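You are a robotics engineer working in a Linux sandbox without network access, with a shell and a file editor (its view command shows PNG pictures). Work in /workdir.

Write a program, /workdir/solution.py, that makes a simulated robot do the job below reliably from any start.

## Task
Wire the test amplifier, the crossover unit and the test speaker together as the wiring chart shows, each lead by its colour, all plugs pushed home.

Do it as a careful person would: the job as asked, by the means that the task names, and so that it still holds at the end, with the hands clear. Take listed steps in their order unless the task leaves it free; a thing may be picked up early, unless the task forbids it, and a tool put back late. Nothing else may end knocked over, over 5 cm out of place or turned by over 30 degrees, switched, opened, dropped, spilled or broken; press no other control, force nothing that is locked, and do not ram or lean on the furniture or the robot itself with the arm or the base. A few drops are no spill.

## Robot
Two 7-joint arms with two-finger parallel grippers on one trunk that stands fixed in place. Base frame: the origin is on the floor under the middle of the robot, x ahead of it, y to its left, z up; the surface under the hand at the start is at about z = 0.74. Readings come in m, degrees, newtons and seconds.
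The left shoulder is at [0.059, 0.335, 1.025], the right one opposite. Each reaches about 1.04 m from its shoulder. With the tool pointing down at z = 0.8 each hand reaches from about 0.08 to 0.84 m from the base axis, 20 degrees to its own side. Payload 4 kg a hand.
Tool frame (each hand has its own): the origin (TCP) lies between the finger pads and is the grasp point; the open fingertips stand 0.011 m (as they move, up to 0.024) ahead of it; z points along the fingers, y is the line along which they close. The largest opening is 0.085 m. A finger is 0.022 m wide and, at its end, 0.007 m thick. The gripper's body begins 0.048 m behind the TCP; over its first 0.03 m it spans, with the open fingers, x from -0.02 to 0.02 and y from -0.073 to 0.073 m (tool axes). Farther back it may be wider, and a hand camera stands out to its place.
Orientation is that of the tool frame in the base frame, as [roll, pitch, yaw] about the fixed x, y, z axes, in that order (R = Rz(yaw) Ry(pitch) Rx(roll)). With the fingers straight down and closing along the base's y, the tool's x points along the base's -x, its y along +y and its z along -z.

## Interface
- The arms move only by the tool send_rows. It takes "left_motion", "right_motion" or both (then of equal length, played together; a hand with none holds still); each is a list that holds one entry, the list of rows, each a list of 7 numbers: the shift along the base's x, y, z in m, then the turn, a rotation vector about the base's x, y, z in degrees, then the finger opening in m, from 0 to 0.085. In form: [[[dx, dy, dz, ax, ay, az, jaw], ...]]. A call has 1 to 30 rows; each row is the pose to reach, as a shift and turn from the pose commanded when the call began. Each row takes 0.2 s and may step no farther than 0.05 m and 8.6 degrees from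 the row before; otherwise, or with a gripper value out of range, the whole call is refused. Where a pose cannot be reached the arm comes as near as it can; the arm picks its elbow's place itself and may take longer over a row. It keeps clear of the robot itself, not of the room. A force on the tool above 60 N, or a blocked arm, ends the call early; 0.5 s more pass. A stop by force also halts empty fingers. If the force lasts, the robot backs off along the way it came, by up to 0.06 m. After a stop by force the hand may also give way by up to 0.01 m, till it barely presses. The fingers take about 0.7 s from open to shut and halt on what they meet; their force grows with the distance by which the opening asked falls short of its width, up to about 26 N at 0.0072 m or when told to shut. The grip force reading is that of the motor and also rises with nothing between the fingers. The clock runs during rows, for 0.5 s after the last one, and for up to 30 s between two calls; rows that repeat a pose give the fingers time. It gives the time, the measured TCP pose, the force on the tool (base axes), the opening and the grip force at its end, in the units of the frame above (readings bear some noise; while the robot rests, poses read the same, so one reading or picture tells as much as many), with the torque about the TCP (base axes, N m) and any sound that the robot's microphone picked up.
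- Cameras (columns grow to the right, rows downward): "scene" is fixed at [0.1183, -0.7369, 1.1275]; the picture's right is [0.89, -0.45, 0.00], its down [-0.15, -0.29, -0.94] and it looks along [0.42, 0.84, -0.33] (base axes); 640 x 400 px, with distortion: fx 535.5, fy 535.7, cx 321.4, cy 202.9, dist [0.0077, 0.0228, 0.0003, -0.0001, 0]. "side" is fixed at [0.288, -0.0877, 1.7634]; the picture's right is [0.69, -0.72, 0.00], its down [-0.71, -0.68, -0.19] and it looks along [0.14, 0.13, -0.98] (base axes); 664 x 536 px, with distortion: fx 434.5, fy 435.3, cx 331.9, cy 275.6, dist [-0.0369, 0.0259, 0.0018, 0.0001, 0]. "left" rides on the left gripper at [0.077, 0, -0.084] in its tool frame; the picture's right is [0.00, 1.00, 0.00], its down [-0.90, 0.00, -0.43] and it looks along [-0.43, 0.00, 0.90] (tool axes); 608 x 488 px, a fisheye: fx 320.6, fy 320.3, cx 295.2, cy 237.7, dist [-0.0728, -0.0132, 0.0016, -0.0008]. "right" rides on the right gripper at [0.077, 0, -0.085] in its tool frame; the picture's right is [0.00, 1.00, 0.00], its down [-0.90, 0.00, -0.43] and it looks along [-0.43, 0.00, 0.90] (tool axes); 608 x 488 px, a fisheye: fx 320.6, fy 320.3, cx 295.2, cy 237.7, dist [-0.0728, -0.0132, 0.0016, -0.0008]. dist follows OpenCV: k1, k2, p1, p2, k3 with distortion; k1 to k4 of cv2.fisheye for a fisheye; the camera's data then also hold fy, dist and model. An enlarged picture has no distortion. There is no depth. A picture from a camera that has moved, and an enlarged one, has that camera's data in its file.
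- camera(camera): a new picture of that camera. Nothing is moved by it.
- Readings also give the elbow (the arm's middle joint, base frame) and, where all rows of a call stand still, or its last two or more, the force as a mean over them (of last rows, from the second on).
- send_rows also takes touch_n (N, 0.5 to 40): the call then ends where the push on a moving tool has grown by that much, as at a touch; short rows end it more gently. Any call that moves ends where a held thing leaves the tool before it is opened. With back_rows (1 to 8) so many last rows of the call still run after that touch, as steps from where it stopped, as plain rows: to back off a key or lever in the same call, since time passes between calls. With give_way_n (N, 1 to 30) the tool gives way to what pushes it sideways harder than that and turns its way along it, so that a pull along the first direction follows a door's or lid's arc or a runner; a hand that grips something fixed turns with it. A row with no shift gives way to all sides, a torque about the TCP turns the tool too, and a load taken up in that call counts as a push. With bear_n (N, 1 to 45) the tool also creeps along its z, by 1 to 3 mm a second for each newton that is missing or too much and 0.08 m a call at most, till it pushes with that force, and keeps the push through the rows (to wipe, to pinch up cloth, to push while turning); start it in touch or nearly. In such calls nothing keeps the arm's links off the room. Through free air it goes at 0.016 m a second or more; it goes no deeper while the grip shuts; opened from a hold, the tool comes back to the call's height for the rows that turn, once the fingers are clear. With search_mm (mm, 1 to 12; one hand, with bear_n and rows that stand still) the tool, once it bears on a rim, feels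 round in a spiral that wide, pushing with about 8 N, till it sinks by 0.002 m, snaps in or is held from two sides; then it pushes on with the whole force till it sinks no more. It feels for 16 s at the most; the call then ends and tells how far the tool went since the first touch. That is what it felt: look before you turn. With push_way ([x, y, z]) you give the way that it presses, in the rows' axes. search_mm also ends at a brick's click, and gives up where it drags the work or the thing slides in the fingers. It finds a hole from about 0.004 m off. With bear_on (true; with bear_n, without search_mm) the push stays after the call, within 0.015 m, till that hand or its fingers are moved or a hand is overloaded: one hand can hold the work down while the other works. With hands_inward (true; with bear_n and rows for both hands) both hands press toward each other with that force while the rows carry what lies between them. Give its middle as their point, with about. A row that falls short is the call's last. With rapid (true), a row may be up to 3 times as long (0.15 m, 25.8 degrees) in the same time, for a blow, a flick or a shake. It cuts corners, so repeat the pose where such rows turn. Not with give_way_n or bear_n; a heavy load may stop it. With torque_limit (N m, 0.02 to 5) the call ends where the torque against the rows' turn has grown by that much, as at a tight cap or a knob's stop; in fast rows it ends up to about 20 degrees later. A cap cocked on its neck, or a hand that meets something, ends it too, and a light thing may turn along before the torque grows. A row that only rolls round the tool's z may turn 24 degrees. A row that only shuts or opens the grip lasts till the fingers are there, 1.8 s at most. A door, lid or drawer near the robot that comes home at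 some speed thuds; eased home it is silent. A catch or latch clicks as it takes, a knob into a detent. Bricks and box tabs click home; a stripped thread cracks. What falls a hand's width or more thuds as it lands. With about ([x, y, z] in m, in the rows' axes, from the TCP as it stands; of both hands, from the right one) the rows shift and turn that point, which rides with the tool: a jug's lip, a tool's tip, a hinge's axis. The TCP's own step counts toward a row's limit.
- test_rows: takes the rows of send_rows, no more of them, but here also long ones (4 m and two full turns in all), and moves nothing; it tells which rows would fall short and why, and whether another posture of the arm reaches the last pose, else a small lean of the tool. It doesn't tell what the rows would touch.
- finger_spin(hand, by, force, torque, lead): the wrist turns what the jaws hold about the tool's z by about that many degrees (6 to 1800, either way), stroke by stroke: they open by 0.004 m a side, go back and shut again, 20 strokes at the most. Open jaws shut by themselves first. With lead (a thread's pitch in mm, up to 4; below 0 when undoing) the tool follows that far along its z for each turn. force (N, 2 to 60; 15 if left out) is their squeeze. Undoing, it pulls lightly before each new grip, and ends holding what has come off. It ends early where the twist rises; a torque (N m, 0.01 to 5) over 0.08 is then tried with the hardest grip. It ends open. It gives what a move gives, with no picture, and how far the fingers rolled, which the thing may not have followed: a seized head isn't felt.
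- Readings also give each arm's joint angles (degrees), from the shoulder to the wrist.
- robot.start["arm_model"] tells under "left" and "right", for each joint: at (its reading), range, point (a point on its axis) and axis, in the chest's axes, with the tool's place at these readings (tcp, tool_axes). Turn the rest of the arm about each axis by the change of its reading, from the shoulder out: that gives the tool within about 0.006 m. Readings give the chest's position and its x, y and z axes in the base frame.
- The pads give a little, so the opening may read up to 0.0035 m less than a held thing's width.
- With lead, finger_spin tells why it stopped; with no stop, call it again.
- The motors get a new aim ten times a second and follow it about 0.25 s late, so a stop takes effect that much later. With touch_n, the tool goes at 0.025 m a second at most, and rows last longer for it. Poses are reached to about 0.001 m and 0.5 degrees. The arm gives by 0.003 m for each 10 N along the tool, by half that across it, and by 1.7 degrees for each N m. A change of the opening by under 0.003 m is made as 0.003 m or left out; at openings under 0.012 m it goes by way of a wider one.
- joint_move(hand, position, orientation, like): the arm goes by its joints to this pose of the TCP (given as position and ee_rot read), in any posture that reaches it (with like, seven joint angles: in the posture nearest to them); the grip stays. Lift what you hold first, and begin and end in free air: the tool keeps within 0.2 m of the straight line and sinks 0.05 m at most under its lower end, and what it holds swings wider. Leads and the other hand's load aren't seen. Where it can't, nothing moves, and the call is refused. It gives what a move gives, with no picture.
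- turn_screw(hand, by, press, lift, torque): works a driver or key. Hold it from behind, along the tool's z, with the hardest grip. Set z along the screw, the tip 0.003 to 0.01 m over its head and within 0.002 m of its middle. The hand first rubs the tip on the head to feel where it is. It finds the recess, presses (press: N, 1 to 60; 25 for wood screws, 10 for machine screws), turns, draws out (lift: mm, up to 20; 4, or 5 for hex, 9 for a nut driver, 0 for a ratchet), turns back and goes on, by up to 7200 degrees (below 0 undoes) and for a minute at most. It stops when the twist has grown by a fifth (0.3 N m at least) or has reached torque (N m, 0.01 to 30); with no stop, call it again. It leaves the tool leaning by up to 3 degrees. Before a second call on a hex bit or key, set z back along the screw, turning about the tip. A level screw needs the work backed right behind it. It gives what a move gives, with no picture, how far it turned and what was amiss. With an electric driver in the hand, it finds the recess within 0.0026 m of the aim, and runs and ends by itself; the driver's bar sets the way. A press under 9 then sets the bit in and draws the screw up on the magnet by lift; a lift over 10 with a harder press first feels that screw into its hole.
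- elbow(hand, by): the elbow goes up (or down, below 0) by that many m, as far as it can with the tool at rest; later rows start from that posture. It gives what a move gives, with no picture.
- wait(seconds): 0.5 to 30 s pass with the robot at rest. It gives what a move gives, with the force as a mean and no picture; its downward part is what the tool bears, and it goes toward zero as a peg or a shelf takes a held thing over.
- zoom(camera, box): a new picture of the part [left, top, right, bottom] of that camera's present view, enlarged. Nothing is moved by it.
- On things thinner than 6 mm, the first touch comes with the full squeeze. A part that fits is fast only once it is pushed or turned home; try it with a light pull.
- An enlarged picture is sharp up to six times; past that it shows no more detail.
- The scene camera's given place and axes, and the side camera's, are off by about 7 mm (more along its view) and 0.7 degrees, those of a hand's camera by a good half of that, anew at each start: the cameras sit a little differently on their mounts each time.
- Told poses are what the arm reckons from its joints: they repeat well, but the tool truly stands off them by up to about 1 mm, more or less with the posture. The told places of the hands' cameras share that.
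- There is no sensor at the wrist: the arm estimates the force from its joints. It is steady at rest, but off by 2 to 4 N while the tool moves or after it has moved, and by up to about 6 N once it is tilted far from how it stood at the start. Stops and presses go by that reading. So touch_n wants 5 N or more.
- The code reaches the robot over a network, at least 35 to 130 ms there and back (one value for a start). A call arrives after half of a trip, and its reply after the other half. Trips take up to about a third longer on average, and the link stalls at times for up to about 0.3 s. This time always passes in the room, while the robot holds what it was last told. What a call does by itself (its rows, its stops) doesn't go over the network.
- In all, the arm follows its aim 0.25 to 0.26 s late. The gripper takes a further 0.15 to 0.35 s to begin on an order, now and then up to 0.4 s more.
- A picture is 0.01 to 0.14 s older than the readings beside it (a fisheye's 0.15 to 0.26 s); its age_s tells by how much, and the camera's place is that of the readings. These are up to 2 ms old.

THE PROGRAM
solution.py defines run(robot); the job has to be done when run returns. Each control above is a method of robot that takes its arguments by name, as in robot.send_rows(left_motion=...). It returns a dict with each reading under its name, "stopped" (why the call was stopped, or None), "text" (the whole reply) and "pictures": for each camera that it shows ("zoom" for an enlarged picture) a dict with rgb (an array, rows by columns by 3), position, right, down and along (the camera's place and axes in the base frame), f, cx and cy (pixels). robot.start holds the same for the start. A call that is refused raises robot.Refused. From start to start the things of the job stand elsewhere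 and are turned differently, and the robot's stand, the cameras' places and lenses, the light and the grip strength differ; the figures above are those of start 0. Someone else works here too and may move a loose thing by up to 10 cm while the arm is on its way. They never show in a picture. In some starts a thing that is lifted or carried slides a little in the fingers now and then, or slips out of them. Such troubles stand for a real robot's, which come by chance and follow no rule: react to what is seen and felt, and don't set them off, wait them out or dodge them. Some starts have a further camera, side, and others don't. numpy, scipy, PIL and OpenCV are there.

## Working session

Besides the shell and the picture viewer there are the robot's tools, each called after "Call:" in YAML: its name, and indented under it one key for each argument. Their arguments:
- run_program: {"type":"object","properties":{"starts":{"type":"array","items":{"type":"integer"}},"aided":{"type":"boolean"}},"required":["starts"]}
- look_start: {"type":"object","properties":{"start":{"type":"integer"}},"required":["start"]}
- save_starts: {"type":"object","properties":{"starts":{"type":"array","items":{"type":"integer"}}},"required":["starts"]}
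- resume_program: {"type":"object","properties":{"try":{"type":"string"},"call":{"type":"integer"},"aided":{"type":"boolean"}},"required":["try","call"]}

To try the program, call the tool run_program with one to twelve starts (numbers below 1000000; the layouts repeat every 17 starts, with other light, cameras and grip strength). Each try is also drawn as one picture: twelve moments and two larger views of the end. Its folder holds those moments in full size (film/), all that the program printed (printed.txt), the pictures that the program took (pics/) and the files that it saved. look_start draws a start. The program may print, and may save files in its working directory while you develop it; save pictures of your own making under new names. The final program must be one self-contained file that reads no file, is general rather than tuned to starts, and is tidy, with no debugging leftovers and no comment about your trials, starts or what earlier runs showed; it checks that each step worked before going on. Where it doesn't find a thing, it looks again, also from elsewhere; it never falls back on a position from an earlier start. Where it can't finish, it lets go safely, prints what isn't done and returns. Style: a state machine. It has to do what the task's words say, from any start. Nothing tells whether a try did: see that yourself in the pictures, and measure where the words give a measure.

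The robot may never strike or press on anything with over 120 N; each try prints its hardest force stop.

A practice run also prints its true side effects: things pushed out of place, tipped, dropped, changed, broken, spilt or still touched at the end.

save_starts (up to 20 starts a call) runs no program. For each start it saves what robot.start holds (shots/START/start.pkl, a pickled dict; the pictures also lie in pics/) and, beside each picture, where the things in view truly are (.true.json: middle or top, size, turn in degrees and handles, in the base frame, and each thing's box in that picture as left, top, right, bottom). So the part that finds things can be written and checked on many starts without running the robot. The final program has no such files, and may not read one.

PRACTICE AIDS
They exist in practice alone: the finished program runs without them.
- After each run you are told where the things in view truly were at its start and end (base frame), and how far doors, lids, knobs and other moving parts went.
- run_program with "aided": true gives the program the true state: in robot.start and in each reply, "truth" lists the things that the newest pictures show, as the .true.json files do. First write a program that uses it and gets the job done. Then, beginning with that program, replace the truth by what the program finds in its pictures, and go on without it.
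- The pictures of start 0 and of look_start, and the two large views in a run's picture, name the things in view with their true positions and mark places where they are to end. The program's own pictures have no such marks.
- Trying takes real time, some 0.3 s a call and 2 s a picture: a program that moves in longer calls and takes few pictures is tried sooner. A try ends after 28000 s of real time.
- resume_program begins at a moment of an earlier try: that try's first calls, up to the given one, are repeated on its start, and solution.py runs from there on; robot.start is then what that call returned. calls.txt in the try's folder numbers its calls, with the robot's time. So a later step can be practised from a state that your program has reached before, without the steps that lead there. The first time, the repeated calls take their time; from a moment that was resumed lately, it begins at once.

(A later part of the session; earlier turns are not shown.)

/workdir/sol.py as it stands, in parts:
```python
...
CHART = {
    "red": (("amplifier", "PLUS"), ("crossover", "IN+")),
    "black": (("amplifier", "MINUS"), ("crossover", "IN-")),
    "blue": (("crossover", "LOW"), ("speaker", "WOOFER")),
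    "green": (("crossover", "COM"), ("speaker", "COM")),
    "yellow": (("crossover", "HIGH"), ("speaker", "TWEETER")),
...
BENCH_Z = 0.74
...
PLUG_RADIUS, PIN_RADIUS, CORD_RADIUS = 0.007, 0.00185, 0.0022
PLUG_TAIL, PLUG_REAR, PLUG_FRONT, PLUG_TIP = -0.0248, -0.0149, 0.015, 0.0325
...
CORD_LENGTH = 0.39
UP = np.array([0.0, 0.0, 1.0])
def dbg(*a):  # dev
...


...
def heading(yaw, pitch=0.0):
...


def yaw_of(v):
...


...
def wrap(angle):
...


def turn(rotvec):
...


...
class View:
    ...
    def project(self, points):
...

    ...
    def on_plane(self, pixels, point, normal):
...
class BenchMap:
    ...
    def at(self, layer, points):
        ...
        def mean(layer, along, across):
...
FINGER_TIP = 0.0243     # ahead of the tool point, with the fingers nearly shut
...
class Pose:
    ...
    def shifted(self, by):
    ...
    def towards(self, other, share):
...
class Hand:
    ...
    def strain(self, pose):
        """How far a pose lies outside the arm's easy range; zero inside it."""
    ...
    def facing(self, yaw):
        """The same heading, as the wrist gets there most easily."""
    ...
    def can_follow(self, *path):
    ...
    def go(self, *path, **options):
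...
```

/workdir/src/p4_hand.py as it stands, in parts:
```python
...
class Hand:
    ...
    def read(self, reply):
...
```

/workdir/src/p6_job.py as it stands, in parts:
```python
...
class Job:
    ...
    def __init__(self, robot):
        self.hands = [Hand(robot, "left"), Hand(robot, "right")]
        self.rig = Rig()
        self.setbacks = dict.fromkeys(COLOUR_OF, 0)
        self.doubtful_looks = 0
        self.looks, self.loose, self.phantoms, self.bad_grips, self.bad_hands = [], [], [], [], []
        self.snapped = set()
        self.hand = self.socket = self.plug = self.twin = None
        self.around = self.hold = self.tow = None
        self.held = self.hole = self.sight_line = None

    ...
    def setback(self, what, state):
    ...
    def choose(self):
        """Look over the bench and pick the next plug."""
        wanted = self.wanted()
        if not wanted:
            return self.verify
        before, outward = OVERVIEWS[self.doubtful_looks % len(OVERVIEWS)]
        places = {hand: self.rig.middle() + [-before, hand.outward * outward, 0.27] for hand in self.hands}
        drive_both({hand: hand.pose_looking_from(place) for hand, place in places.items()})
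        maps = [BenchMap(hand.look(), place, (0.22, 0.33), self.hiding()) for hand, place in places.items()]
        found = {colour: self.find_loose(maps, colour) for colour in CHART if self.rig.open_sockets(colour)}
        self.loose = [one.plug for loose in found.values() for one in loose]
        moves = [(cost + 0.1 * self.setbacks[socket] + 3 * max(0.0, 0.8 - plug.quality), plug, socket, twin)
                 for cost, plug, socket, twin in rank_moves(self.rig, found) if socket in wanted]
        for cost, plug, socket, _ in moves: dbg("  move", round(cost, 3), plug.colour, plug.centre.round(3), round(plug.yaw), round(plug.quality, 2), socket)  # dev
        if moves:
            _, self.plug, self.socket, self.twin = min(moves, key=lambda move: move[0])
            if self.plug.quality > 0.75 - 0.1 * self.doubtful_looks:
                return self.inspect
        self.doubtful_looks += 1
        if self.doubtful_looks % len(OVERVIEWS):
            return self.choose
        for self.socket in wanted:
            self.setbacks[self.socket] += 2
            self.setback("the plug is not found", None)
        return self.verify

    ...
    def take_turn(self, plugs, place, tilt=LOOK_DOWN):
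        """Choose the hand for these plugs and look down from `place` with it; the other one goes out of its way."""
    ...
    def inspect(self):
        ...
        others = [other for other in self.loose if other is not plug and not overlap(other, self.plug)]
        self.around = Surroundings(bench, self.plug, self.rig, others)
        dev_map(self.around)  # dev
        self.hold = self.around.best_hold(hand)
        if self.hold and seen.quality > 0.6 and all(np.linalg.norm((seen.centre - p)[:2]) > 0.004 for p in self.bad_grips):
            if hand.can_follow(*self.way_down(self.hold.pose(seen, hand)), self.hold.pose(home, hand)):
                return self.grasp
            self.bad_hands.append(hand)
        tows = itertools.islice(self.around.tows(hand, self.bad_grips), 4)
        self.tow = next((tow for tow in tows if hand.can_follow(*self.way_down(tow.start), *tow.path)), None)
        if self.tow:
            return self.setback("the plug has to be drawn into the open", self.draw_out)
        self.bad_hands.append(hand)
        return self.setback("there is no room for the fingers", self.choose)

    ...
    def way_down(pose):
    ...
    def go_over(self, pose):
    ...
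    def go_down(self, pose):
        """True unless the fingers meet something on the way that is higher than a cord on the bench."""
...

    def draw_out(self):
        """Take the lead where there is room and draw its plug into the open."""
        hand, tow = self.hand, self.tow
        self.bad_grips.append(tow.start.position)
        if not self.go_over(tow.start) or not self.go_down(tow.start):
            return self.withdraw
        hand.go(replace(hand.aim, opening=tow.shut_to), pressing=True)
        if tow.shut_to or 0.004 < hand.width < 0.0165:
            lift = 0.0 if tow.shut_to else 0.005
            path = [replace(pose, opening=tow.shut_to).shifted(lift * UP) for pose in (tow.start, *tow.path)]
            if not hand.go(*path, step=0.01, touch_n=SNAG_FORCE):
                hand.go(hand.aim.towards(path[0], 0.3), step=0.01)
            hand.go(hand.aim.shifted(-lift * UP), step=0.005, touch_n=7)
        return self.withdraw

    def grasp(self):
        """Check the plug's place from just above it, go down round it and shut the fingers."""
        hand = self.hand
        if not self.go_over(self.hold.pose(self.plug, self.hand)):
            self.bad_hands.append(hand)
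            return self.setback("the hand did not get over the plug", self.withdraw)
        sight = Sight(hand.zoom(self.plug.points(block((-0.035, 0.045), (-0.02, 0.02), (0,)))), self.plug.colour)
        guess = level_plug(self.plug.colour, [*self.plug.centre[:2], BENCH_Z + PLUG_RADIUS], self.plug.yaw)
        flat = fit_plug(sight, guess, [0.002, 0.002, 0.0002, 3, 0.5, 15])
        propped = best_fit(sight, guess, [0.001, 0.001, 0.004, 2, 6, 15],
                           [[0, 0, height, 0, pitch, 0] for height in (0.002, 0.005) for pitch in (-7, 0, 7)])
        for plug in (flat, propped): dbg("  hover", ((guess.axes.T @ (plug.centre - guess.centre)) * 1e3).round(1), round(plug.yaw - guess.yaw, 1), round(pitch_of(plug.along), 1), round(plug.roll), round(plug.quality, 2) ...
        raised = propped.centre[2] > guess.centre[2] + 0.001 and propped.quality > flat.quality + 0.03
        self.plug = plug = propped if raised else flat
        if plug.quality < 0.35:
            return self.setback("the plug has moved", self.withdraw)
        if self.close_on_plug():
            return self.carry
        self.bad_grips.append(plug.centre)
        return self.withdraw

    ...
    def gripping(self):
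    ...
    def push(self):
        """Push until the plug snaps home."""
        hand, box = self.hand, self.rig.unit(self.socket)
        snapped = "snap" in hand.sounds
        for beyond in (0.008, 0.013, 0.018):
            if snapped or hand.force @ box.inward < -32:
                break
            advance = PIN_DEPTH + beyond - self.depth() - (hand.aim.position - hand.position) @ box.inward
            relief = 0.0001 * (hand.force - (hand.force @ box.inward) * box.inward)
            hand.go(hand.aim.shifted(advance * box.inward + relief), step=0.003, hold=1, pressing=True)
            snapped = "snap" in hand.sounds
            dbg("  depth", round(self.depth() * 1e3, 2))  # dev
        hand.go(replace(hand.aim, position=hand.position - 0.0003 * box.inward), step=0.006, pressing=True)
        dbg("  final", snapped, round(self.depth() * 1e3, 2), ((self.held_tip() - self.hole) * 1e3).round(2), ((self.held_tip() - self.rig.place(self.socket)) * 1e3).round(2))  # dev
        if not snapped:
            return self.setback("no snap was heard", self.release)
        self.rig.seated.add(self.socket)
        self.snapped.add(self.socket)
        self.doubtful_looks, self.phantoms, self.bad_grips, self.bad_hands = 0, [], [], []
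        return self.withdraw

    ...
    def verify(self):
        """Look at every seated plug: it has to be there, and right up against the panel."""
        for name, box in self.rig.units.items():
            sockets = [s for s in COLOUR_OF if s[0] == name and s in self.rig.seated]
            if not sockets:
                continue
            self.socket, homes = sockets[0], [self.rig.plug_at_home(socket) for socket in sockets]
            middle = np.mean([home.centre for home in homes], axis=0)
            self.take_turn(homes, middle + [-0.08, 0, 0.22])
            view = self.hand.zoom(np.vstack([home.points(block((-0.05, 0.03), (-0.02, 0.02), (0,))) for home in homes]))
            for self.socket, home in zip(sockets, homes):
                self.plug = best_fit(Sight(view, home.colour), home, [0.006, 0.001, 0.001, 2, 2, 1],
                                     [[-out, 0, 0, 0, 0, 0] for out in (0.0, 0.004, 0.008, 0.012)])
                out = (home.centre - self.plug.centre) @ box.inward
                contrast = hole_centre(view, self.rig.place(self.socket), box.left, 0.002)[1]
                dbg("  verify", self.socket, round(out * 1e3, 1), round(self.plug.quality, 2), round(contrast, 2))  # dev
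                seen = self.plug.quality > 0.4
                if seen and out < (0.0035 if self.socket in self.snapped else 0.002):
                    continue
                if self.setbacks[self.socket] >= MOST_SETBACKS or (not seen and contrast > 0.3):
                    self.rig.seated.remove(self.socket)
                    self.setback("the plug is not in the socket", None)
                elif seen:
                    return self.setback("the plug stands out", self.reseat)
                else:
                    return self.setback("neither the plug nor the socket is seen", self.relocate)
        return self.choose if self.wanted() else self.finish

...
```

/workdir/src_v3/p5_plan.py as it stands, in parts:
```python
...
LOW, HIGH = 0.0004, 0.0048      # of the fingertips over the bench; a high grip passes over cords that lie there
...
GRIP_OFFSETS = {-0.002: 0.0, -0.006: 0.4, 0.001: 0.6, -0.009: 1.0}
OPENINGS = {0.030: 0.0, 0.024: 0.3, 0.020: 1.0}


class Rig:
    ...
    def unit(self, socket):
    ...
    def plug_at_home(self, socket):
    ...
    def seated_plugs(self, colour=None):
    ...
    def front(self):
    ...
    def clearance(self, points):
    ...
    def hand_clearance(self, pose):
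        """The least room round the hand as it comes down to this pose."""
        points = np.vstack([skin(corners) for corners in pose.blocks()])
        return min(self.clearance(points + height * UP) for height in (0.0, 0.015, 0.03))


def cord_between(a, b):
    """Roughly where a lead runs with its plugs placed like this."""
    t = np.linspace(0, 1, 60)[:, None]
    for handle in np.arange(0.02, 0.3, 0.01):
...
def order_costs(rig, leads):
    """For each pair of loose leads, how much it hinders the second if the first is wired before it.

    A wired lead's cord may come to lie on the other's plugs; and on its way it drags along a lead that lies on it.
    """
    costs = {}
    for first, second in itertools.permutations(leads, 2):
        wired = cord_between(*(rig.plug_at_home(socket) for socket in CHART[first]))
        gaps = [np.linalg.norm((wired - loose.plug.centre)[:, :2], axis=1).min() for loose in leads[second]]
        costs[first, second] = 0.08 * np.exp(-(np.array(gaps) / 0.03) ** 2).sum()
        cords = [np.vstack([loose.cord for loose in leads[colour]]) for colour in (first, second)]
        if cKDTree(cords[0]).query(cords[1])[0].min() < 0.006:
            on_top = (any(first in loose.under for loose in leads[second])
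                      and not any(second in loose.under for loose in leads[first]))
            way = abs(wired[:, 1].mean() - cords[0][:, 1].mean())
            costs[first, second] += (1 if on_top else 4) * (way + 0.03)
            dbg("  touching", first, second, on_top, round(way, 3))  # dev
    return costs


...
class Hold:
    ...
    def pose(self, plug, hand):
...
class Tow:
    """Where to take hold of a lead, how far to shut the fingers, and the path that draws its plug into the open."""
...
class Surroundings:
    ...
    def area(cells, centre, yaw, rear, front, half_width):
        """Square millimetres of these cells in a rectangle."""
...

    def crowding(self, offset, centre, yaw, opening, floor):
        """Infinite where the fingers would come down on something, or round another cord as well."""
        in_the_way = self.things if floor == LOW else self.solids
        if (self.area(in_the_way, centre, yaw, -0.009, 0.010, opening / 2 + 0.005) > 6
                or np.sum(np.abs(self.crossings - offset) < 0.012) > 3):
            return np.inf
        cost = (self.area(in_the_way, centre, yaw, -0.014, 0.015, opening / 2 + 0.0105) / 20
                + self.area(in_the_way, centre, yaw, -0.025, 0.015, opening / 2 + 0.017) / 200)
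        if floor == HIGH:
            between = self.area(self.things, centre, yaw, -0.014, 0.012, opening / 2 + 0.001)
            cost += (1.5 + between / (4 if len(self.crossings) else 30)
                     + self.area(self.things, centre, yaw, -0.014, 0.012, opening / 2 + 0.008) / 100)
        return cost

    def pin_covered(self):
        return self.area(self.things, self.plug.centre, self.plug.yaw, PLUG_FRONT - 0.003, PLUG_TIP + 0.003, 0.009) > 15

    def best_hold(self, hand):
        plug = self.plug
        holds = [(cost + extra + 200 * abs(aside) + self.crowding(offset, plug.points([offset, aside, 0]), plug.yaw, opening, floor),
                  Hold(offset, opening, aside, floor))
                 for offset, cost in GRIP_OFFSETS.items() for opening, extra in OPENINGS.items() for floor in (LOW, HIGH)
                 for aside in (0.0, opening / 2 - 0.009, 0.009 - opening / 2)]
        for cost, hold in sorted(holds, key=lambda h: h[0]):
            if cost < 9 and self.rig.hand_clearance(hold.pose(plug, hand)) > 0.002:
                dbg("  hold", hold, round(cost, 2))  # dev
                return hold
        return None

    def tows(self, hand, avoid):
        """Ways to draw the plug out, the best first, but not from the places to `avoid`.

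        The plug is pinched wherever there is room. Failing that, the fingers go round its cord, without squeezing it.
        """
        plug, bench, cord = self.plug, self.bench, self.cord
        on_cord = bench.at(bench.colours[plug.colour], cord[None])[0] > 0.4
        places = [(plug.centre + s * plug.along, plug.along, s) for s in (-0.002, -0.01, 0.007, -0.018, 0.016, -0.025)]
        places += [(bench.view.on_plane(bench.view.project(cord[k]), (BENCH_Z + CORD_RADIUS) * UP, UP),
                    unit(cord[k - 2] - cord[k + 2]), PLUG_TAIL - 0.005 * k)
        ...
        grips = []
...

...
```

View /workdir/view/m.png

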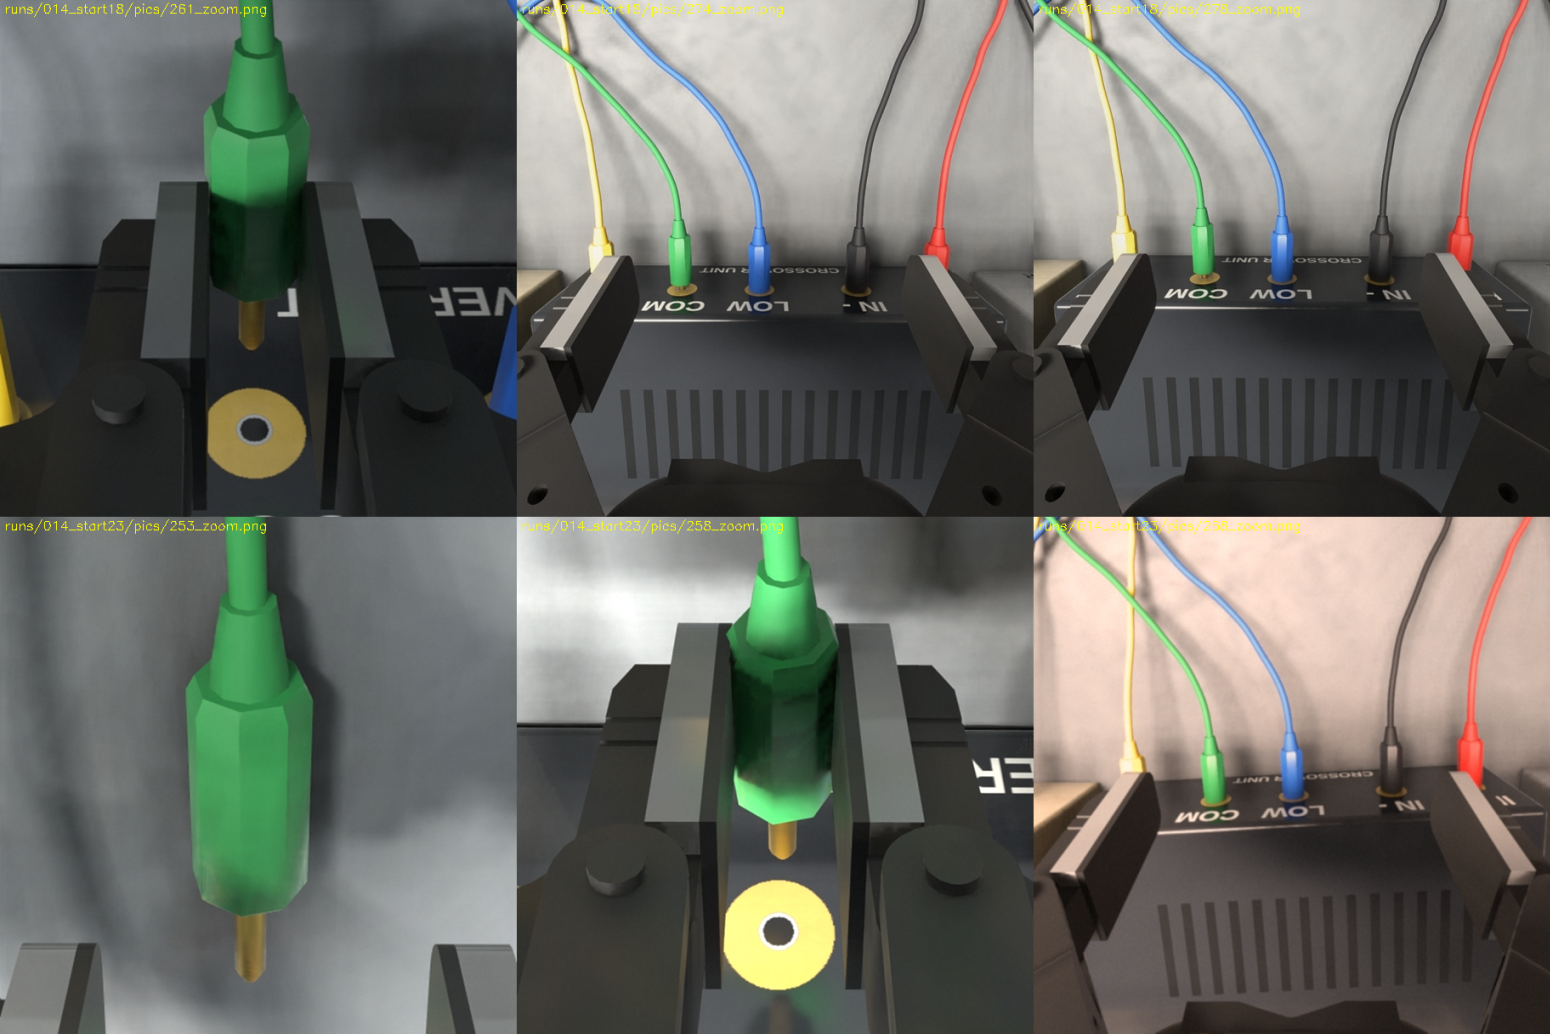

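```bash
cd /workdir && python3 - <<'EOF'
import glob,re
n1=0
for f in sorted(glob.glob('runs/01[24]_start*/log.txt')):
    L=open(f).read().split('\n'); hold=None
    for i,l in enumerate(L):
        if l.startswith('  hold'): hold=l
        if l.startswith('STATE push'):
            j=i+1; seg=[]
            while not L[j].startswith('STATE'): seg.append(L[j]); j+=1
            gos=[s for s in seg if s.startswith('   go')]
            F=[re.search(r'F \[([^\]]*)\] w (\S+)',g) for g in gos]
            d=[s.split()[1] for s in seg if s.startswith('  depth')]
            if len(d)==1 and 'final True' in ' '.join(seg): n1+=1; continue
            print(f[5:16],l[11:],hold[12:],[ (m.group(1).split()[0],m.group(2)) for m in F],d,[s[:16] for s in seg if 'final' in s])
print(n1)
EOF
grep -h "floor=0.0048" runs/01[24]_start*/log.txt | wc -l
```

```text
012_start10 ('speaker', 'COM') offset=-0.002, opening=0.024, aside=-0.003000000000000001, floor=0.0048) 3.06 [('-23.9', '0.0137'), ('-25.9', '0.0137'), ('-4.7', '0.0137')] ['12.52', '17.47'] ['  final True 17.']
012_start10 ('crossover', 'COM') offset=-0.002, opening=0.03, aside=0.0, floor=0.0004) 0.0 [('-27.2', '0.014'), ('-18.5', '0.014'), ('-1.3', '0.014')] ['9.68', '19.73'] ['  final True 19.']
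012_start10 ('crossover', 'IN+') offset=-0.002, opening=0.03, aside=0.0, floor=0.0004) 0.0 [('-30.', '0.014'), ('-28.2', '0.0137'), ('-32.3', '0.014'), ('-2.1', '0.014')] ['9.37', '15.47', '17.88'] ['  final False 18']
012_start10 ('amplifier', 'PLUS') offset=-0.002, opening=0.03, aside=0.0, floor=0.0004) 0.0 [('-30.9', '0.014'), ('-23.9', '0.014'), ('-3.5', '0.014')] ['9.36', '18.07'] ['  final True 17.']
012_start10 ('amplifier', 'MINUS') offset=-0.002, opening=0.024, aside=0.0, floor=0.0048) 2.06 [('-24.2', '0.014'), ('-29.6', '0.014'), ('-31.5', '0.014'), ('0.4', '0.014')] ['11.8', '14.87', '17.7'] ['  final False 18']
012_start10 ('crossover', 'IN-') offset=-0.002, opening=0.03, aside=0.0, floor=0.0004) 0.28 [('-27.', '0.014'), ('-29.7', '0.014'), ('-25.2', '0.014'), ('-3.7', '0.014')] ['11.84', '15.86', '22.6'] ['  final True 22.']
012_start10 ('crossover', 'IN+') offset=-0.002, opening=0.03, aside=0.0, floor=0.0004) 0.28 [('-21.3', '0.014'), ('-28.8', '0.014'), ('-33.7', '0.0137'), ('-4.1', '0.0137')] ['14.94', '15.48', '17.35'] ['  final False 17']
012_start10 ('crossover', 'IN+') offset=-0.002, opening=0.03, aside=0.0, floor=0.0004) 0.28 [('-19.9', '0.014'), ('-28.9', '0.014'), ('-34.2', '0.0137'), ('-3.6', '0.0137')] ['15.07', '15.24', '16.86'] ['  final False 16']
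012_start2/ ('crossover', 'HIGH') offset=-0.002, opening=0.03, aside=0.0, floor=0.0004) 0.0 [('-18.9', '0.0141'), ('-19.9', '0.0141'), ('0.9', '0.0141')] ['14.31', '19.68'] ['  final True 20.']
012_start2/ ('speaker', 'WOOFER') offset=-0.002, opening=0.024, aside=0.0, floor=0.0048) 2.49 [('-21.1', '0.0141'), ('-22.7', '0.0141'), ('-2.3', '0.0141')] ['13.7', '17.96'] ['  final True 18.']
012_start28 ('crossover', 'IN-') offset=-0.006, opening=0.024, aside=0.003000000000000001, floor=0.0048) 4.21 [('-22.9', '0.0135'), ('-26.8', '0.0135'), ('-16.9', '0.014'), ('-2.2', '0.014')] ['14.56', '17.49', '27.45'] ['  final True 27.']
012_start28 ('crossover', 'IN+') offset=-0.002, opening=0.03, aside=0.0, floor=0.0004) 0.0 [('-16.3', '0.014'), ('-22.4', '0.014'), ('-28.6', '0.014'), ('-3.1', '0.014')] ['17.18', '19.37', '20.98'] ['  final False 21']
014_start17 ('crossover', 'IN-') offset=-0.002, opening=0.03, aside=0.0, floor=0.0004) 0.0 [('-19.8', '0.0141'), ('-23.', '0.0141'), ('-0.5', '0.0141')] ['14.26', '18.49'] ['  final True 18.']
014_start18 ('amplifier', 'PLUS') offset=-0.009, opening=0.03, aside=0.0, floor=0.0004) 1.44 [('-19.', '0.0141'), ('-23.9', '0.0141'), ('-17.5', '0.0134'), ('0.', '0.0134')] ['16.41', '17.28', '25.42'] ['  final True 25.']
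014_start18 ('crossover', 'COM') offset=-0.002, opening=0.024, aside=0.003000000000000001, floor=0.0048) 3.21 [('-14.3', '0.0134'), ('-17.3', '0.0134'), ('-16.1', '0.0134'), ('-2.9', '0.0134')] ['16.97', '21.49', '27.23'] ['  final False 27']
014_start21 ('speaker', 'TWEETER') offset=-0.009, opening=0.024, aside=0.003000000000000001, floor=0.0048) 8.01 [('-19.2', '0.0133'), ('-2.6', '0.0'), ('-8.', '0.0'), ('-2.1', '0.0')] ['14.87', '31.78', '33.4'] ['  final False 33']
014_start21 ('speaker', 'TWEETER') offset=-0.009, opening=0.024, aside=0.003000000000000001, floor=0.0048) 8.01 [('-20.1', '0.014'), ('-25.7', '0.014'), ('-25.', '0.014'), ('-1.1', '0.014')] ['14.19', '15.67', '22.01'] ['  final True 21.']
014_start24 ('crossover', 'IN+') offset=-0.002, opening=0.03, aside=0.0, floor=0.0004) 0.33 [('-18.2', '0.014'), ('-16.6', '0.014'), ('-0.6', '0.014')] ['14.86', '20.93'] ['  final True 20.']
014_start25 ('speaker', 'TWEETER') offset=-0.002, opening=0.03, aside=0.0, floor=0.0004) 0.0 [('-18.7', '0.014'), ('-17.2', '0.014'), ('-2.5', '0.014')] ['15.63', '21.49'] ['  final True 21.']
014_start25 ('amplifier', 'PLUS') offset=-0.002, opening=0.03, aside=0.0, floor=0.0048) 2.06 [('-17.2', '0.014'), ('-16.', '0.014'), ('-0.2', '0.0137')] ['15.04', '20.24'] ['  final True 20.']
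014_start30 ('speaker', 'COM') offset=-0.002, opening=0.03, aside=0.0, floor=0.0004) 0.2 [('-14.9', '0.014'), ('-21.3', '0.014'), ('-3.', '0.014')] ['17.37', '18.83'] ['  final True 18.']
165
18
```

```bash
cd /workdir && python3 - <<'EOF'
def sub(path, old, new, count=1):
    s=open(path).read()
    assert s.count(old)>=1, (path, old[:60])
    open(path,'w').write(s.replace(old,new,count))
def between(path, start, end, new):
    s=open(path).read(); i=s.index(start); j=s.index(end,i) if end else len(s)
    open(path,'w').write(s[:i]+new+s[j:])
P='src/p5_plan.py'
sub(P,'''        return min(self.clearance(points + height * UP) for height in (0.0, 0.015, 0.03))
''','''        return min(self.clearance(points + height * UP) for height in (0.0, 0.015, 0.03))

    def room_to_grip(self, pose):
        """Whether the fingers can come down there and shut without meeting a unit or a seated plug."""
        return all(self.hand_clearance(replace(pose, opening=opening)) > 0.002 for opening in (pose.opening, 0.0))
''')
sub(P,'''    A wired lead's cord may come to lie on the other's plugs; and on its way it drags along a lead that lies on it.
''','''    A wired lead's cord or plugs may come to lie over the other's plugs; and on its way it drags along a lead that
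    lies on it.
''')
sub(P,'''        wired = cord_between(*(rig.plug_at_home(socket) for socket in CHART[first]))
        gaps = [np.linalg.norm((wired - loose.plug.centre)[:, :2], axis=1).min() for loose in leads[second]]
        costs[first, second] = 0.08 * np.exp(-(np.array(gaps) / 0.03) ** 2).sum()
''','''        wired = cord_between(*(rig.plug_at_home(socket) for socket in CHART[first]))
        gaps = np.array([np.linalg.norm((wired - loose.plug.centre)[:, :2], axis=1) for loose in leads[second]])
        covers = np.exp(-(gaps / 0.03) ** 2)
        costs[first, second] = 0.08 * (covers.max(1).sum() + covers[:, [1, -2]].sum())
''')
sub(P,'''OPENINGS = {0.030: 0.0, 0.024: 0.3, 0.020: 1.0}
''','''OPENINGS = {0.030: 0.0, 0.024: 0.3, 0.020: 1.0}
CORD_PINCH = 0.0022     # the opening that holds a cord lightly; a hard squeeze makes it cling to the pads
''')
between(P,'    def crowding(self','    def pin_covered','''    def crowding(self, offset, centre, yaw, opening, floor):
        """Infinite where the fingers would come down on a plug; 10 or more where on a cord, or round one as well."""
        in_the_way = self.things if floor == LOW else self.solids
        under_fingers = centre, yaw, -0.009, 0.010, opening / 2 + 0.005
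        if self.area(self.solids, *under_fingers) > 6:
            return np.inf
        cost = (self.area(in_the_way, centre, yaw, -0.014, 0.015, opening / 2 + 0.0105) / 20
                + self.area(in_the_way, centre, yaw, -0.025, 0.015, opening / 2 + 0.017) / 200)
        if self.area(in_the_way, *under_fingers) > 6 or np.sum(np.abs(self.crossings - offset) < 0.012) > 3:
            cost += 10
        if floor == HIGH:
            between = self.area(self.things, centre, yaw, -0.014, 0.012, opening / 2 + 0.001)
            cost += (1.5 + between / (4 if len(self.crossings) else 30)
                     + self.area(self.things, centre, yaw, -0.014, 0.012, opening / 2 + 0.008) / 100)
        return cost

''')
sub(P,'cost < 9 and self.rig.hand_clearance(hold.pose(plug, hand)) > 0.002:','cost < 7 and self.rig.room_to_grip(hold.pose(plug, hand)):')
between(P,'    def tows(self',None,'''    def tows(self, hand, tried):
        """Ways to draw the plug out, by itself or by its cord; the best first, and unlike the tows already `tried`."""
        plug, bench, cord = self.plug, self.bench, self.cord
        on_cord = bench.at(bench.colours[plug.colour], cord[None])[0] > 0.4
        places = [(plug.centre + s * plug.along, plug.along, s) for s in (-0.002, -0.01, 0.007, -0.018, 0.016, -0.025)]
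        places += [(bench.view.on_plane(bench.view.project(cord[k]), (BENCH_Z + CORD_RADIUS) * UP, UP),
                    unit(cord[k - 2] - cord[k + 2]), PLUG_TAIL - 0.005 * k)
                   for k in range(3, 22) if on_cord[k - 2:k + 3].sum() > 3]
        grips = []
        for place, ahead, s in places:
            on_plug = s > PLUG_TAIL - 0.005
            again = sum(np.linalg.norm((place - tow.start.position)[:2]) < 0.012 for tow in tried)
            for opening, floor, askew, flip in itertools.product(OPENINGS, (LOW, HIGH) if on_plug else (LOW,),
                                                                 (0,) if s > -0.02 else (0, -25, 25), (0, 180)):
                start = Pose(np.append(place[:2], BENCH_Z + FINGER_TIP + floor), 0.0,
                             hand.facing(yaw_of(ahead) + askew + flip), opening)
                cost = (OPENINGS[opening] + 40 * abs(s) + (not on_plug) + abs(askew) / 20 + abs(start.yaw) / 200 + 4 * again
                        + self.crowding(s, place, yaw_of(ahead) + askew, opening, floor))
                if cost < np.inf and hand.strain(start) < 0.2:
                    grips.append((cost, start, heading(yaw_of(ahead)), s, 0.0 if on_plug else CORD_PINCH))
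        for cost, start, ahead, s, shut_to in sorted(grips, key=lambda g: g[0]):
            path = self.rig.room_to_grip(start) and self.tow_path(hand, replace(start, opening=shut_to), ahead, s, tried)
            if path:
                dbg("  tow", round(cost, 2), round(s, 3), start.position.round(3), round(start.yaw), start.opening, "to", path[-1].position.round(3), round(path[-1].yaw))  # dev
                yield Tow(start, shut_to, path)

    def tow_path(self, hand, start, ahead, offset, tried):
        """Slide the lead, then swing it about a point farther back on its cord; so it springs back least."""
        plug, rig, pivot, paths = self.plug, self.rig, start.position - 0.1 * ahead, []
        slides = [length * ahead for length in (0.0, -0.035, -0.06, -0.09, 0.035, 0.06)]
        slides += [length * heading(180) for length in (0.05, 0.08, 0.11)]
        for slide, swing in itertools.product(slides, range(-60, 61, 12)):
            def moved(point, share=1.0):
                return pivot + turn([0, 0, share * swing]) @ (point + share * slide - pivot)

            slid, end = start.position + slide, moved(start.position)
            path = [replace(start, position=slid), replace(start, position=end, yaw=start.yaw + swing)]
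            distance = np.linalg.norm(end - start.position)
            taut = any(np.linalg.norm(end - twin.tail) > CORD_LENGTH + offset - 0.04 for twin in rig.seated_plugs(plug.colour))
            if distance > 0.028 and not taut and hand.strain(path[-1]) < 0.2:
                cost = (600 * distance + self.area(self.solids, slid, yaw_of(end - slid), 0.0, np.linalg.norm(end - slid), 0.025)
                        + 150 * sum(np.linalg.norm(end - tow.path[-1].position) < 0.03 for tow in tried)
                        + np.mean([self.cramp(moved(plug.centre, share), plug.yaw + share * swing) for share in (0.7, 1.0)]))
                paths.append((cost, path))
        return next((path for _, path in sorted(paths, key=lambda p: p[0])[:15]
                     if min(map(rig.hand_clearance, path)) > 0.002), None)

    def cramp(self, centre, yaw):
        """How hard the plug would be to pick up if it lay there."""
        before = self.rig.front() - centre[0]
        return (self.area(self.things, centre, yaw, -0.025, 0.035, 0.02) + self.area(self.solids, centre, yaw, -0.035, 0.045, 0.032)
                + 2 * max(0.0, abs(wrap(yaw)) - 50) + 8000 * max(0.0, 0.085 - before) + 3000 * max(0.0, before - 0.22))
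''')
J='src/p6_job.py'
sub(J,'self.looks, self.loose, self.phantoms, self.bad_grips, self.bad_hands = [], [], [], [], []',
      'self.looks, self.loose, self.phantoms, self.bad_grips, self.bad_hands, self.tows = [], [], [], [], [], []')
sub(J,'self.around = self.hold = self.tow = None','self.around = self.hold = None')
sub(J,'''        tows = itertools.islice(self.around.tows(hand, self.bad_grips), 4)
        self.tow = next((tow for tow in tows if hand.can_follow(*self.way_down(tow.start), *tow.path)), None)
        if self.tow:
            return self.setback("the plug has to be drawn into the open", self.draw_out)
''','''        for tow in itertools.islice(self.around.tows(hand, self.tows), 4):
            if hand.can_follow(*self.way_down(tow.start), *tow.path):
                self.tows.append(tow)
                return self.setback("the plug has to be drawn into the open", self.draw_out)
''')
between(J,'    def draw_out(self):','    def grasp(self):','''    def draw_out(self):
        """Take the lead where there is room and draw its plug into the open."""
        hand, tow = self.hand, self.tows[-1]
        if not self.go_over(tow.start) or not self.go_down(tow.start):
            return self.withdraw
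        hand.go(replace(hand.aim, opening=tow.shut_to), pressing=True)
        if hand.width < (0.0065 if tow.shut_to else 0.0165):
            lift = 0.004 * UP
            path = [pose.shifted(lift) for pose in (hand.aim, *tow.path)]
            if not hand.go(*path, step=0.01, touch_n=7):
                hand.go(hand.aim.towards(path[0], 0.2), step=0.01)
            hand.go(hand.aim.shifted(-lift), step=0.005, touch_n=7)
        return self.withdraw

''')
sub(J,'cost + 0.1 * self.setbacks[socket] +','cost + 0.15 * max(0, self.setbacks[socket] - 2) +')
sub(J,'self.doubtful_looks, self.phantoms, self.bad_grips, self.bad_hands = 0, [], [], []','self.doubtful_looks, self.phantoms, self.bad_grips, self.bad_hands, self.tows = 0, [], [], [], []')
sub(J,'if snapped or hand.force @ box.inward < -32:','if snapped or hand.force @ box.inward < -28 or not self.gripping():')
sub(J,'self.take_turn(homes, middle + [-0.08, 0, 0.22])','self.take_turn(homes, middle + [-0.07, 0, 0.22], -3.0)')
EOF
./build.sh && cp sol.py solution.py && python3 -c "import sol" && cat summ.py | head -50
```

```text
import sys,re,glob
for d in sys.argv[1:]:
    L=open(d+'/log.txt').read().split('\n')
    t=[l for l in L if l.startswith('   go')][-1]
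    print('=====',d,'t',re.search(r' t ([\d.]+)',t).group(1), open(d+'/printed.txt').read().strip().split('\n')[-1][:80])
    out=[];cur=''
    for l in L:
        if l.startswith('STATE inspect'): out.append(cur); cur=re.sub(r"[(),']",'',l[14:]).replace('crossover','x').replace('speaker','s').replace('amplifier','a')+':'
        elif l.startswith('  top'): p=l.replace('[',' ').replace(']',' ').split(); cur+=f' {p[1][0].upper()}({float(p[2]):.3f},{float(p[3]):.3f},{float(p[5]):.0f}) q{p[7]}'
        elif l.startswith('  map'): cur+=' m'+l.split()[1]
        elif l.startswith('  hold'):
            m=re.search(r'offset=(\S+), opening=(\S+), aside=(\S+), floor=(\S+)\) (\S+)',l); cur+=' %s%g/%g c%s'%('HI' if float(m[4])>0.001 else 'lo',float(m[1])*1e3,float(m[2])*1e3,m[5])
        elif l.startswith('  tow'): cur+=' TOW '+' '.join(l.split()[1:3])
        elif l.startswith('  SETBACK'): cur+=' !'+l[10:]+';'
        elif l.startswith('  final'): cur+=' '+('ok' if 'True' in l else 'NOSNAP')+l.split()[2]
        elif l.startswith('  unreach'): cur+=' unreach'
        elif l.startswith('  crossings'): cur+=' X'+','.join(l.split()[2:])
        elif l.startswith('  slid'): cur+=' slid'
        elif l.startswith('  verify'):
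            p=l.split()
            if abs(float(p[-3]))>1.5 or float(p[-2])<0.5: cur+=' V'+p[2][1:-2]+'(%s,%s,%s)'%tuple(p[-3:])
        elif l.startswith('   go'):
            s=re.search(r' t [\d.]+ (.*)',l).group(1).replace('snap','').strip()
            if s: cur+=' <'+s[:50]+'>'
    out.append(cur)
    for o in out:
        if re.fullmatch(r'\S+ \S+: \S+ q\S+ m\d+ lo\S+ c\S+ ok\S+',o) and '-v' not in sys.argv[0]: print('   ',o.split(':')[0],o.split()[2],end=';')
        else: print('\n  ',o)
    print()
```

Call:
run_program:
  starts: [32,33,17,21,25,28]

```text
start 32: the program ran to its end; ended at 430 s after 230 calls; force stops 0; side effects: none; picture: runs/016_start32/film.png
truly, at the start (base frame, m): black lead middle [0.476, 0.255, 0.743]; black plug middle [0.596, 0.296, 0.747], turned -82.0 degrees; black plug middle [0.603, 0.248, 0.747], turned -82.0 degrees; red lead middle [0.453, 0.347, 0.743]; red plug middle [0.556, 0.42, 0.747], turned -66.0 degrees; red plug middle [0.576, 0.377, 0.747], turned -66.0 degrees; blue lead middle [0.442, -0.069, 0.745]; blue plug middle [0.562, -0.123, 0.747], turned -122.0 degrees; blue plug middle [0.522, -0.162, 0.747], turned -122.0 degrees; green lead middle [0.473, 0.055, 0.743]; green plug middle [0.587, 0.111, 0.747], turned -75.0 degrees; green plug middle [0.599, 0.065, 0.747], turned -75.0 degrees; yellow lead middle [0.443, -0.105, 0.744]; yellow plug middle [0.532, -0.016, 0.747], turned -59.0 degrees; yellow plug middle [0.559, -0.056, 0.747], turned -54.0 degrees; test speaker middle [0.722, -0.159, 0.786], turned -97.0 degrees
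truly, at the end (base frame, m): black lead middle [0.53, 0.235, 0.762]; black plug middle [0.649, 0.303, 0.782], turned -90.0 degrees; black plug middle [0.649, 0.169, 0.782], turned -90.0 degrees; red lead middle [0.53, 0.286, 0.762]; red plug middle [0.649, 0.357, 0.782], turned -90.0 degrees; red plug middle [0.649, 0.217, 0.782], turned -90.0 degrees; blue lead middle [0.541, -0.023, 0.765]; blue plug middle [0.649, 0.109, 0.782], turned -89.0 degrees; blue plug middle [0.639, -0.129, 0.782], turned -97.0 degrees; green lead middle [0.534, -0.05, 0.766]; green plug middle [0.649, 0.061, 0.782], turned -90.0 degrees; green plug middle [0.633, -0.184, 0.782], turned -97.0 degrees; yellow lead middle [0.527, -0.034, 0.759]; yellow plug middle [0.649, 0.013, 0.782], turned -89.0 degrees; yellow plug middle [0.646, -0.075, 0.782], turned -97.0 degrees; black thumb nut middle [0.4, -0.38, 0.748], turned 90.0 degrees
Yellow lead, crossover HIGH: the plug has to be drawn into the open.
All ten plugs are home.

start 33: the program ran to its end; ended at 442 s after 231 calls; force stops 0; side effects: none; picture: runs/016_start33/film.png
truly, at the start (base frame, m): black lead middle [0.459, 0.041, 0.743]; black plug middle [0.582, 0.07, 0.747], turned -88.0 degrees; black plug middle [0.584, 0.022, 0.747], turned -88.0 degrees; red lead middle [0.44, 0.239, 0.743]; red plug middle [0.566, 0.232, 0.747], turned -104.0 degrees; red plug middle [0.555, 0.185, 0.747], turned -104.0 degrees; blue lead middle [0.386, -0.219, 0.744]; blue plug middle [0.501, -0.247, 0.747], turned -119.0 degrees; blue plug middle [0.503, -0.277, 0.747], turned -107.0 degrees; green lead middle [0.44, -0.066, 0.743]; green plug middle [0.566, -0.054, 0.747], turned -95.0 degrees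; green plug middle [0.562, -0.101, 0.747], turned -95.0 degrees; yellow lead middle [0.476, -0.24, 0.743]; yellow plug middle [0.597, -0.201, 0.747], turned -83.0 degrees; yellow plug middle [0.602, -0.249, 0.747], turned -83.0 degrees; test speaker middle [0.734, -0.301, 0.786], turned -91.0 degrees
truly, at the end (base frame, m): black lead middle [0.518, 0.084, 0.761]; black plug middle [0.633, 0.154, 0.782], turned -86.0 degrees; black plug middle [0.641, 0.022, 0.782], turned -90.0 degrees; red lead middle [0.516, 0.131, 0.762]; red plug middle [0.63, 0.208, 0.782], turned -86.0 degrees; red plug middle [0.641, 0.07, 0.782], turned -90.0 degrees; blue lead middle [0.539, -0.169, 0.763]; blue plug middle [0.641, -0.038, 0.782], turned -90.0 degrees; blue plug middle [0.648, -0.28, 0.782], turned -91.0 degrees; green lead middle [0.542, -0.204, 0.765]; green plug middle [0.641, -0.086, 0.782], turned -90.0 degrees; green plug middle [0.647, -0.334, 0.782], turned -91.0 degrees; yellow lead middle [0.525, -0.177, 0.758]; yellow plug middle [0.641, -0.134, 0.782], turned -90.0 degrees; yellow plug middle [0.649, -0.225, 0.782], turned -91.0 degrees; spike box middle [0.465, 0.51, 0.748], turned -6.0 degrees
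Green lead, crossover COM: the plug has to be drawn into the open.
All ten plugs are home.

start 17: the program ran to its end; ended at 432 s after 228 calls; force stops 0; side effects: none; picture: runs/016_start17/film.png
truly, at the start (base frame, m): black lead middle [0.408, 0.124, 0.743]; black plug middle [0.528, 0.165, 0.747], turned -83.0 degrees; black plug middle [0.535, 0.117, 0.747], turned -83.0 degrees; red lead middle [0.433, 0.249, 0.743]; red plug middle [0.543, 0.313, 0.747], turned -71.0 degrees; red plug middle [0.559, 0.268, 0.747], turned -71.0 degrees; blue lead middle [0.357, -0.217, 0.743]; blue plug middle [0.482, -0.235, 0.747], turned -109.0 degrees; blue plug middle [0.467, -0.28, 0.747], turned -109.0 degrees; green lead middle [0.438, 0.03, 0.743]; green plug middle [0.561, 0.06, 0.747], turned -88.0 degrees; green plug middle [0.563, 0.012, 0.747], turned -88.0 degrees; yellow lead middle [0.329, -0.056, 0.743]; yellow plug middle [0.455, -0.045, 0.747], turned -96.0 degrees; yellow plug middle [0.45, -0.093, 0.747], turned -96.0 degrees; test amplifier middle [0.685, 0.245, 0.777], turned -90.0 degrees
truly, at the end (base frame, m): black lead middle [0.48, 0.135, 0.762]; black plug middle [0.599, 0.203, 0.782], turned -90.0 degrees; black plug middle [0.599, 0.069, 0.782], turned -90.0 degrees; red lead middle [0.48, 0.185, 0.762]; red plug middle [0.599, 0.257, 0.782], turned -90.0 degrees; red plug middle [0.599, 0.117, 0.782], turned -90.0 degrees; blue lead middle [0.491, -0.11, 0.766]; blue plug middle [0.599, 0.009, 0.782], turned -90.0 degrees; blue plug middle [0.599, -0.23, 0.782], turned -90.0 degrees; green lead middle [0.493, -0.162, 0.765]; green plug middle [0.599, -0.04, 0.782], turned -90.0 degrees; green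 plug middle [0.599, -0.285, 0.782], turned -90.0 degrees; yellow lead middle [0.478, -0.132, 0.759]; yellow plug middle [0.599, -0.087, 0.782], turned -90.0 degrees; yellow plug middle [0.598, -0.175, 0.782], turned -90.0 degrees; black thumb nut middle [0.35, -0.48, 0.748], turned 90.0 degrees
Blue lead, crossover LOW: the plug has to be drawn into the open.
All ten plugs are home.

start 21: the program ran to its end; ended at 491 s after 257 calls; force stops 0; side effects: none; picture: runs/016_start21/film.png
truly, at the start (base frame, m): black lead middle [0.43, 0.145, 0.743]; black plug middle [0.553, 0.176, 0.747], turned -87.0 degrees; black plug middle [0.555, 0.128, 0.747], turned -87.0 degrees; red lead middle [0.466, 0.368, 0.743]; red plug middle [0.593, 0.376, 0.747], turned -97.0 degrees; red plug middle [0.587, 0.329, 0.747], turned -97.0 degrees; blue lead middle [0.439, -0.22, 0.743]; blue plug middle [0.541, -0.144, 0.747], turned -64.0 degrees; blue plug middle [0.561, -0.188, 0.747], turned -64.0 degrees; green lead middle [0.472, 0.007, 0.744]; green plug middle [0.586, 0.062, 0.747], turned -75.0 degrees; green plug middle [0.598, 0.016, 0.747], turned -74.0 degrees; yellow lead middle [0.42, -0.028, 0.743]; yellow plug middle [0.546, -0.038, 0.747], turned -101.0 degrees; yellow plug middle [0.535, -0.082, 0.747], turned -103.0 degrees; test speaker middle [0.735, -0.2, 0.786], turned -90.0 degrees
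truly, at the end (base frame, m): black lead middle [0.527, 0.184, 0.761]; black plug middle [0.643, 0.252, 0.782], turned -88.0 degrees; black plug middle [0.649, 0.119, 0.782], turned -90.0 degrees; red lead middle [0.526, 0.232, 0.762]; red plug middle [0.642, 0.306, 0.782], turned -88.0 degrees; red plug middle [0.649, 0.167, 0.782], turned -90.0 degrees; blue lead middle [0.542, -0.06, 0.764]; blue plug middle [0.649, 0.059, 0.782], turned -90.0 degrees; blue plug middle [0.649, -0.18, 0.782], turned -90.0 degrees; green lead middle [0.549, -0.108, 0.765]; green plug middle [0.649, 0.011, 0.782], turned -90.0 degrees; green plug middle [0.649, -0.235, 0.782], turned -90.0 degrees; yellow lead middle [0.56, -0.129, 0.765]; yellow plug middle [0.649, -0.037, 0.782], turned -90.0 degrees; yellow plug middle [0.649, -0.125, 0.782], turned -90.0 degrees; black thumb nut middle [0.4, -0.43, 0.748], turned 90.0 degrees
Yellow lead, speaker TWEETER: the plug has to be drawn into the open.
Blue lead, crossover LOW: the plug has to be drawn into the open.
Blue lead, crossover LOW: the plug has to be drawn into the open.
All ten plugs are home.

start 25: the program ran to its end; ended at 446 s after 228 calls; force stops 0; side effects: none; picture: runs/016_start25/film.png
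truly, at the start (base frame, m): black lead middle [0.477, 0.045, 0.743]; black plug middle [0.575, 0.126, 0.747], turned -62.0 degrees; black plug middle [0.598, 0.084, 0.747], turned -62.0 degrees; red lead middle [0.439, 0.272, 0.743]; red plug middle [0.561, 0.237, 0.747], turned -117.0 degrees; red plug middle [0.54, 0.194, 0.747], turned -117.0 degrees; blue lead middle [0.427, -0.341, 0.743]; blue plug middle [0.548, -0.305, 0.747], turned -84.0 degrees; blue plug middle [0.553, -0.352, 0.747], turned -84.0 degrees; green lead middle [0.484, -0.039, 0.744]; green plug middle [0.604, 0.002, 0.747], turned -80.0 degrees; green plug middle [0.611, -0.045, 0.747], turned -85.0 degrees; yellow lead middle [0.421, -0.079, 0.744]; yellow plug middle [0.545, -0.107, 0.747], turned -110.0 degrees; yellow plug middle [0.527, -0.146, 0.747], turned -112.0 degrees; test amplifier middle [0.735, 0.195, 0.777], turned -90.0 degrees
truly, at the end (base frame, m): black lead middle [0.529, 0.084, 0.762]; black plug middle [0.648, 0.153, 0.782], turned -90.0 degrees; black plug middle [0.649, 0.019, 0.782], turned -90.0 degrees; red lead middle [0.529, 0.14, 0.76]; red plug middle [0.648, 0.207, 0.782], turned -90.0 degrees; red plug middle [0.648, 0.067, 0.782], turned -90.0 degrees; blue lead middle [0.53, -0.156, 0.768]; blue plug middle [0.649, -0.041, 0.782], turned -90.0 degrees; blue plug middle [0.627, -0.283, 0.782], turned -92.0 degrees; green lead middle [0.537, -0.204, 0.769]; green plug middle [0.649, -0.089, 0.782], turned -90.0 degrees; green plug middle [0.625, -0.338, 0.782], turned -92.0 degrees; yellow lead middle [0.54, -0.219, 0.766]; yellow plug middle [0.649, -0.137, 0.782], turned -90.0 degrees; yellow plug middle [0.628, -0.228, 0.782], turned -92.0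 degrees; spike box middle [0.465, 0.51, 0.748], turned -6.0 degrees
Red lead, crossover IN+: the plug has to be drawn into the open.
All ten plugs are home.

start 28: the program ran to its end; ended at 456 s after 237 calls; force stops 0; side effects: none; picture: runs/016_start28/film.png
truly, at the start (base frame, m): black lead middle [0.49, 0.206, 0.746]; black plug middle [0.617, 0.231, 0.747], turned -86.0 degrees; black plug middle [0.608, 0.212, 0.747], turned -79.0 degrees; red lead middle [0.447, 0.361, 0.743]; red plug middle [0.574, 0.354, 0.747], turned -104.0 degrees; red plug middle [0.562, 0.307, 0.747], turned -104.0 degrees; blue lead middle [0.438, -0.127, 0.743]; blue plug middle [0.556, -0.081, 0.747], turned -80.0 degrees; blue plug middle [0.565, -0.128, 0.747], turned -80.0 degrees; green lead middle [0.502, 0.177, 0.744]; green plug middle [0.622, 0.138, 0.747], turned -120.0 degrees; green plug middle [0.601, 0.098, 0.747], turned -119.0 degrees; yellow lead middle [0.465, 0.008, 0.743]; yellow plug middle [0.59, 0.024, 0.747], turned -93.0 degrees; yellow plug middle [0.587, -0.023, 0.747], turned -93.0 degrees; black thumb nut middle [0.45, -0.38, 0.748], turned 90.0 degrees
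truly, at the end (base frame, m): black lead middle [0.642, 0.156, 0.778]; black plug middle [0.675, 0.301, 0.782], turned -89.0 degrees; black plug middle [0.698, 0.169, 0.782], turned -90.0 degrees; red lead middle [0.568, 0.277, 0.762]; red plug middle [0.675, 0.355, 0.782], turned -90.0 degrees; red plug middle [0.698, 0.217, 0.782], turned -90.0 degrees; blue lead middle [0.591, -0.013, 0.765]; blue plug middle [0.699, 0.109, 0.782], turned -90.0 degrees; blue plug middle [0.699, -0.13, 0.782], turned -90.0 degrees; green lead middle [0.593, -0.055, 0.766]; green plug middle [0.699, 0.061, 0.782], turned -90.0 degrees; green plug middle [0.699, -0.185, 0.782], turned -90.0 degrees; yellow lead middle [0.578, -0.033, 0.76]; yellow plug middle [0.699, 0.013, 0.782], turned -90.0 degrees; yellow plug middle [0.699, -0.075, 0.782], turned -90.0 degrees; black thumb nut middle [0.45, -0.38, 0.748], turned 90.0 degrees
Black lead, crossover IN-: the plug has to be drawn into the open.
All ten plugs are home.
```

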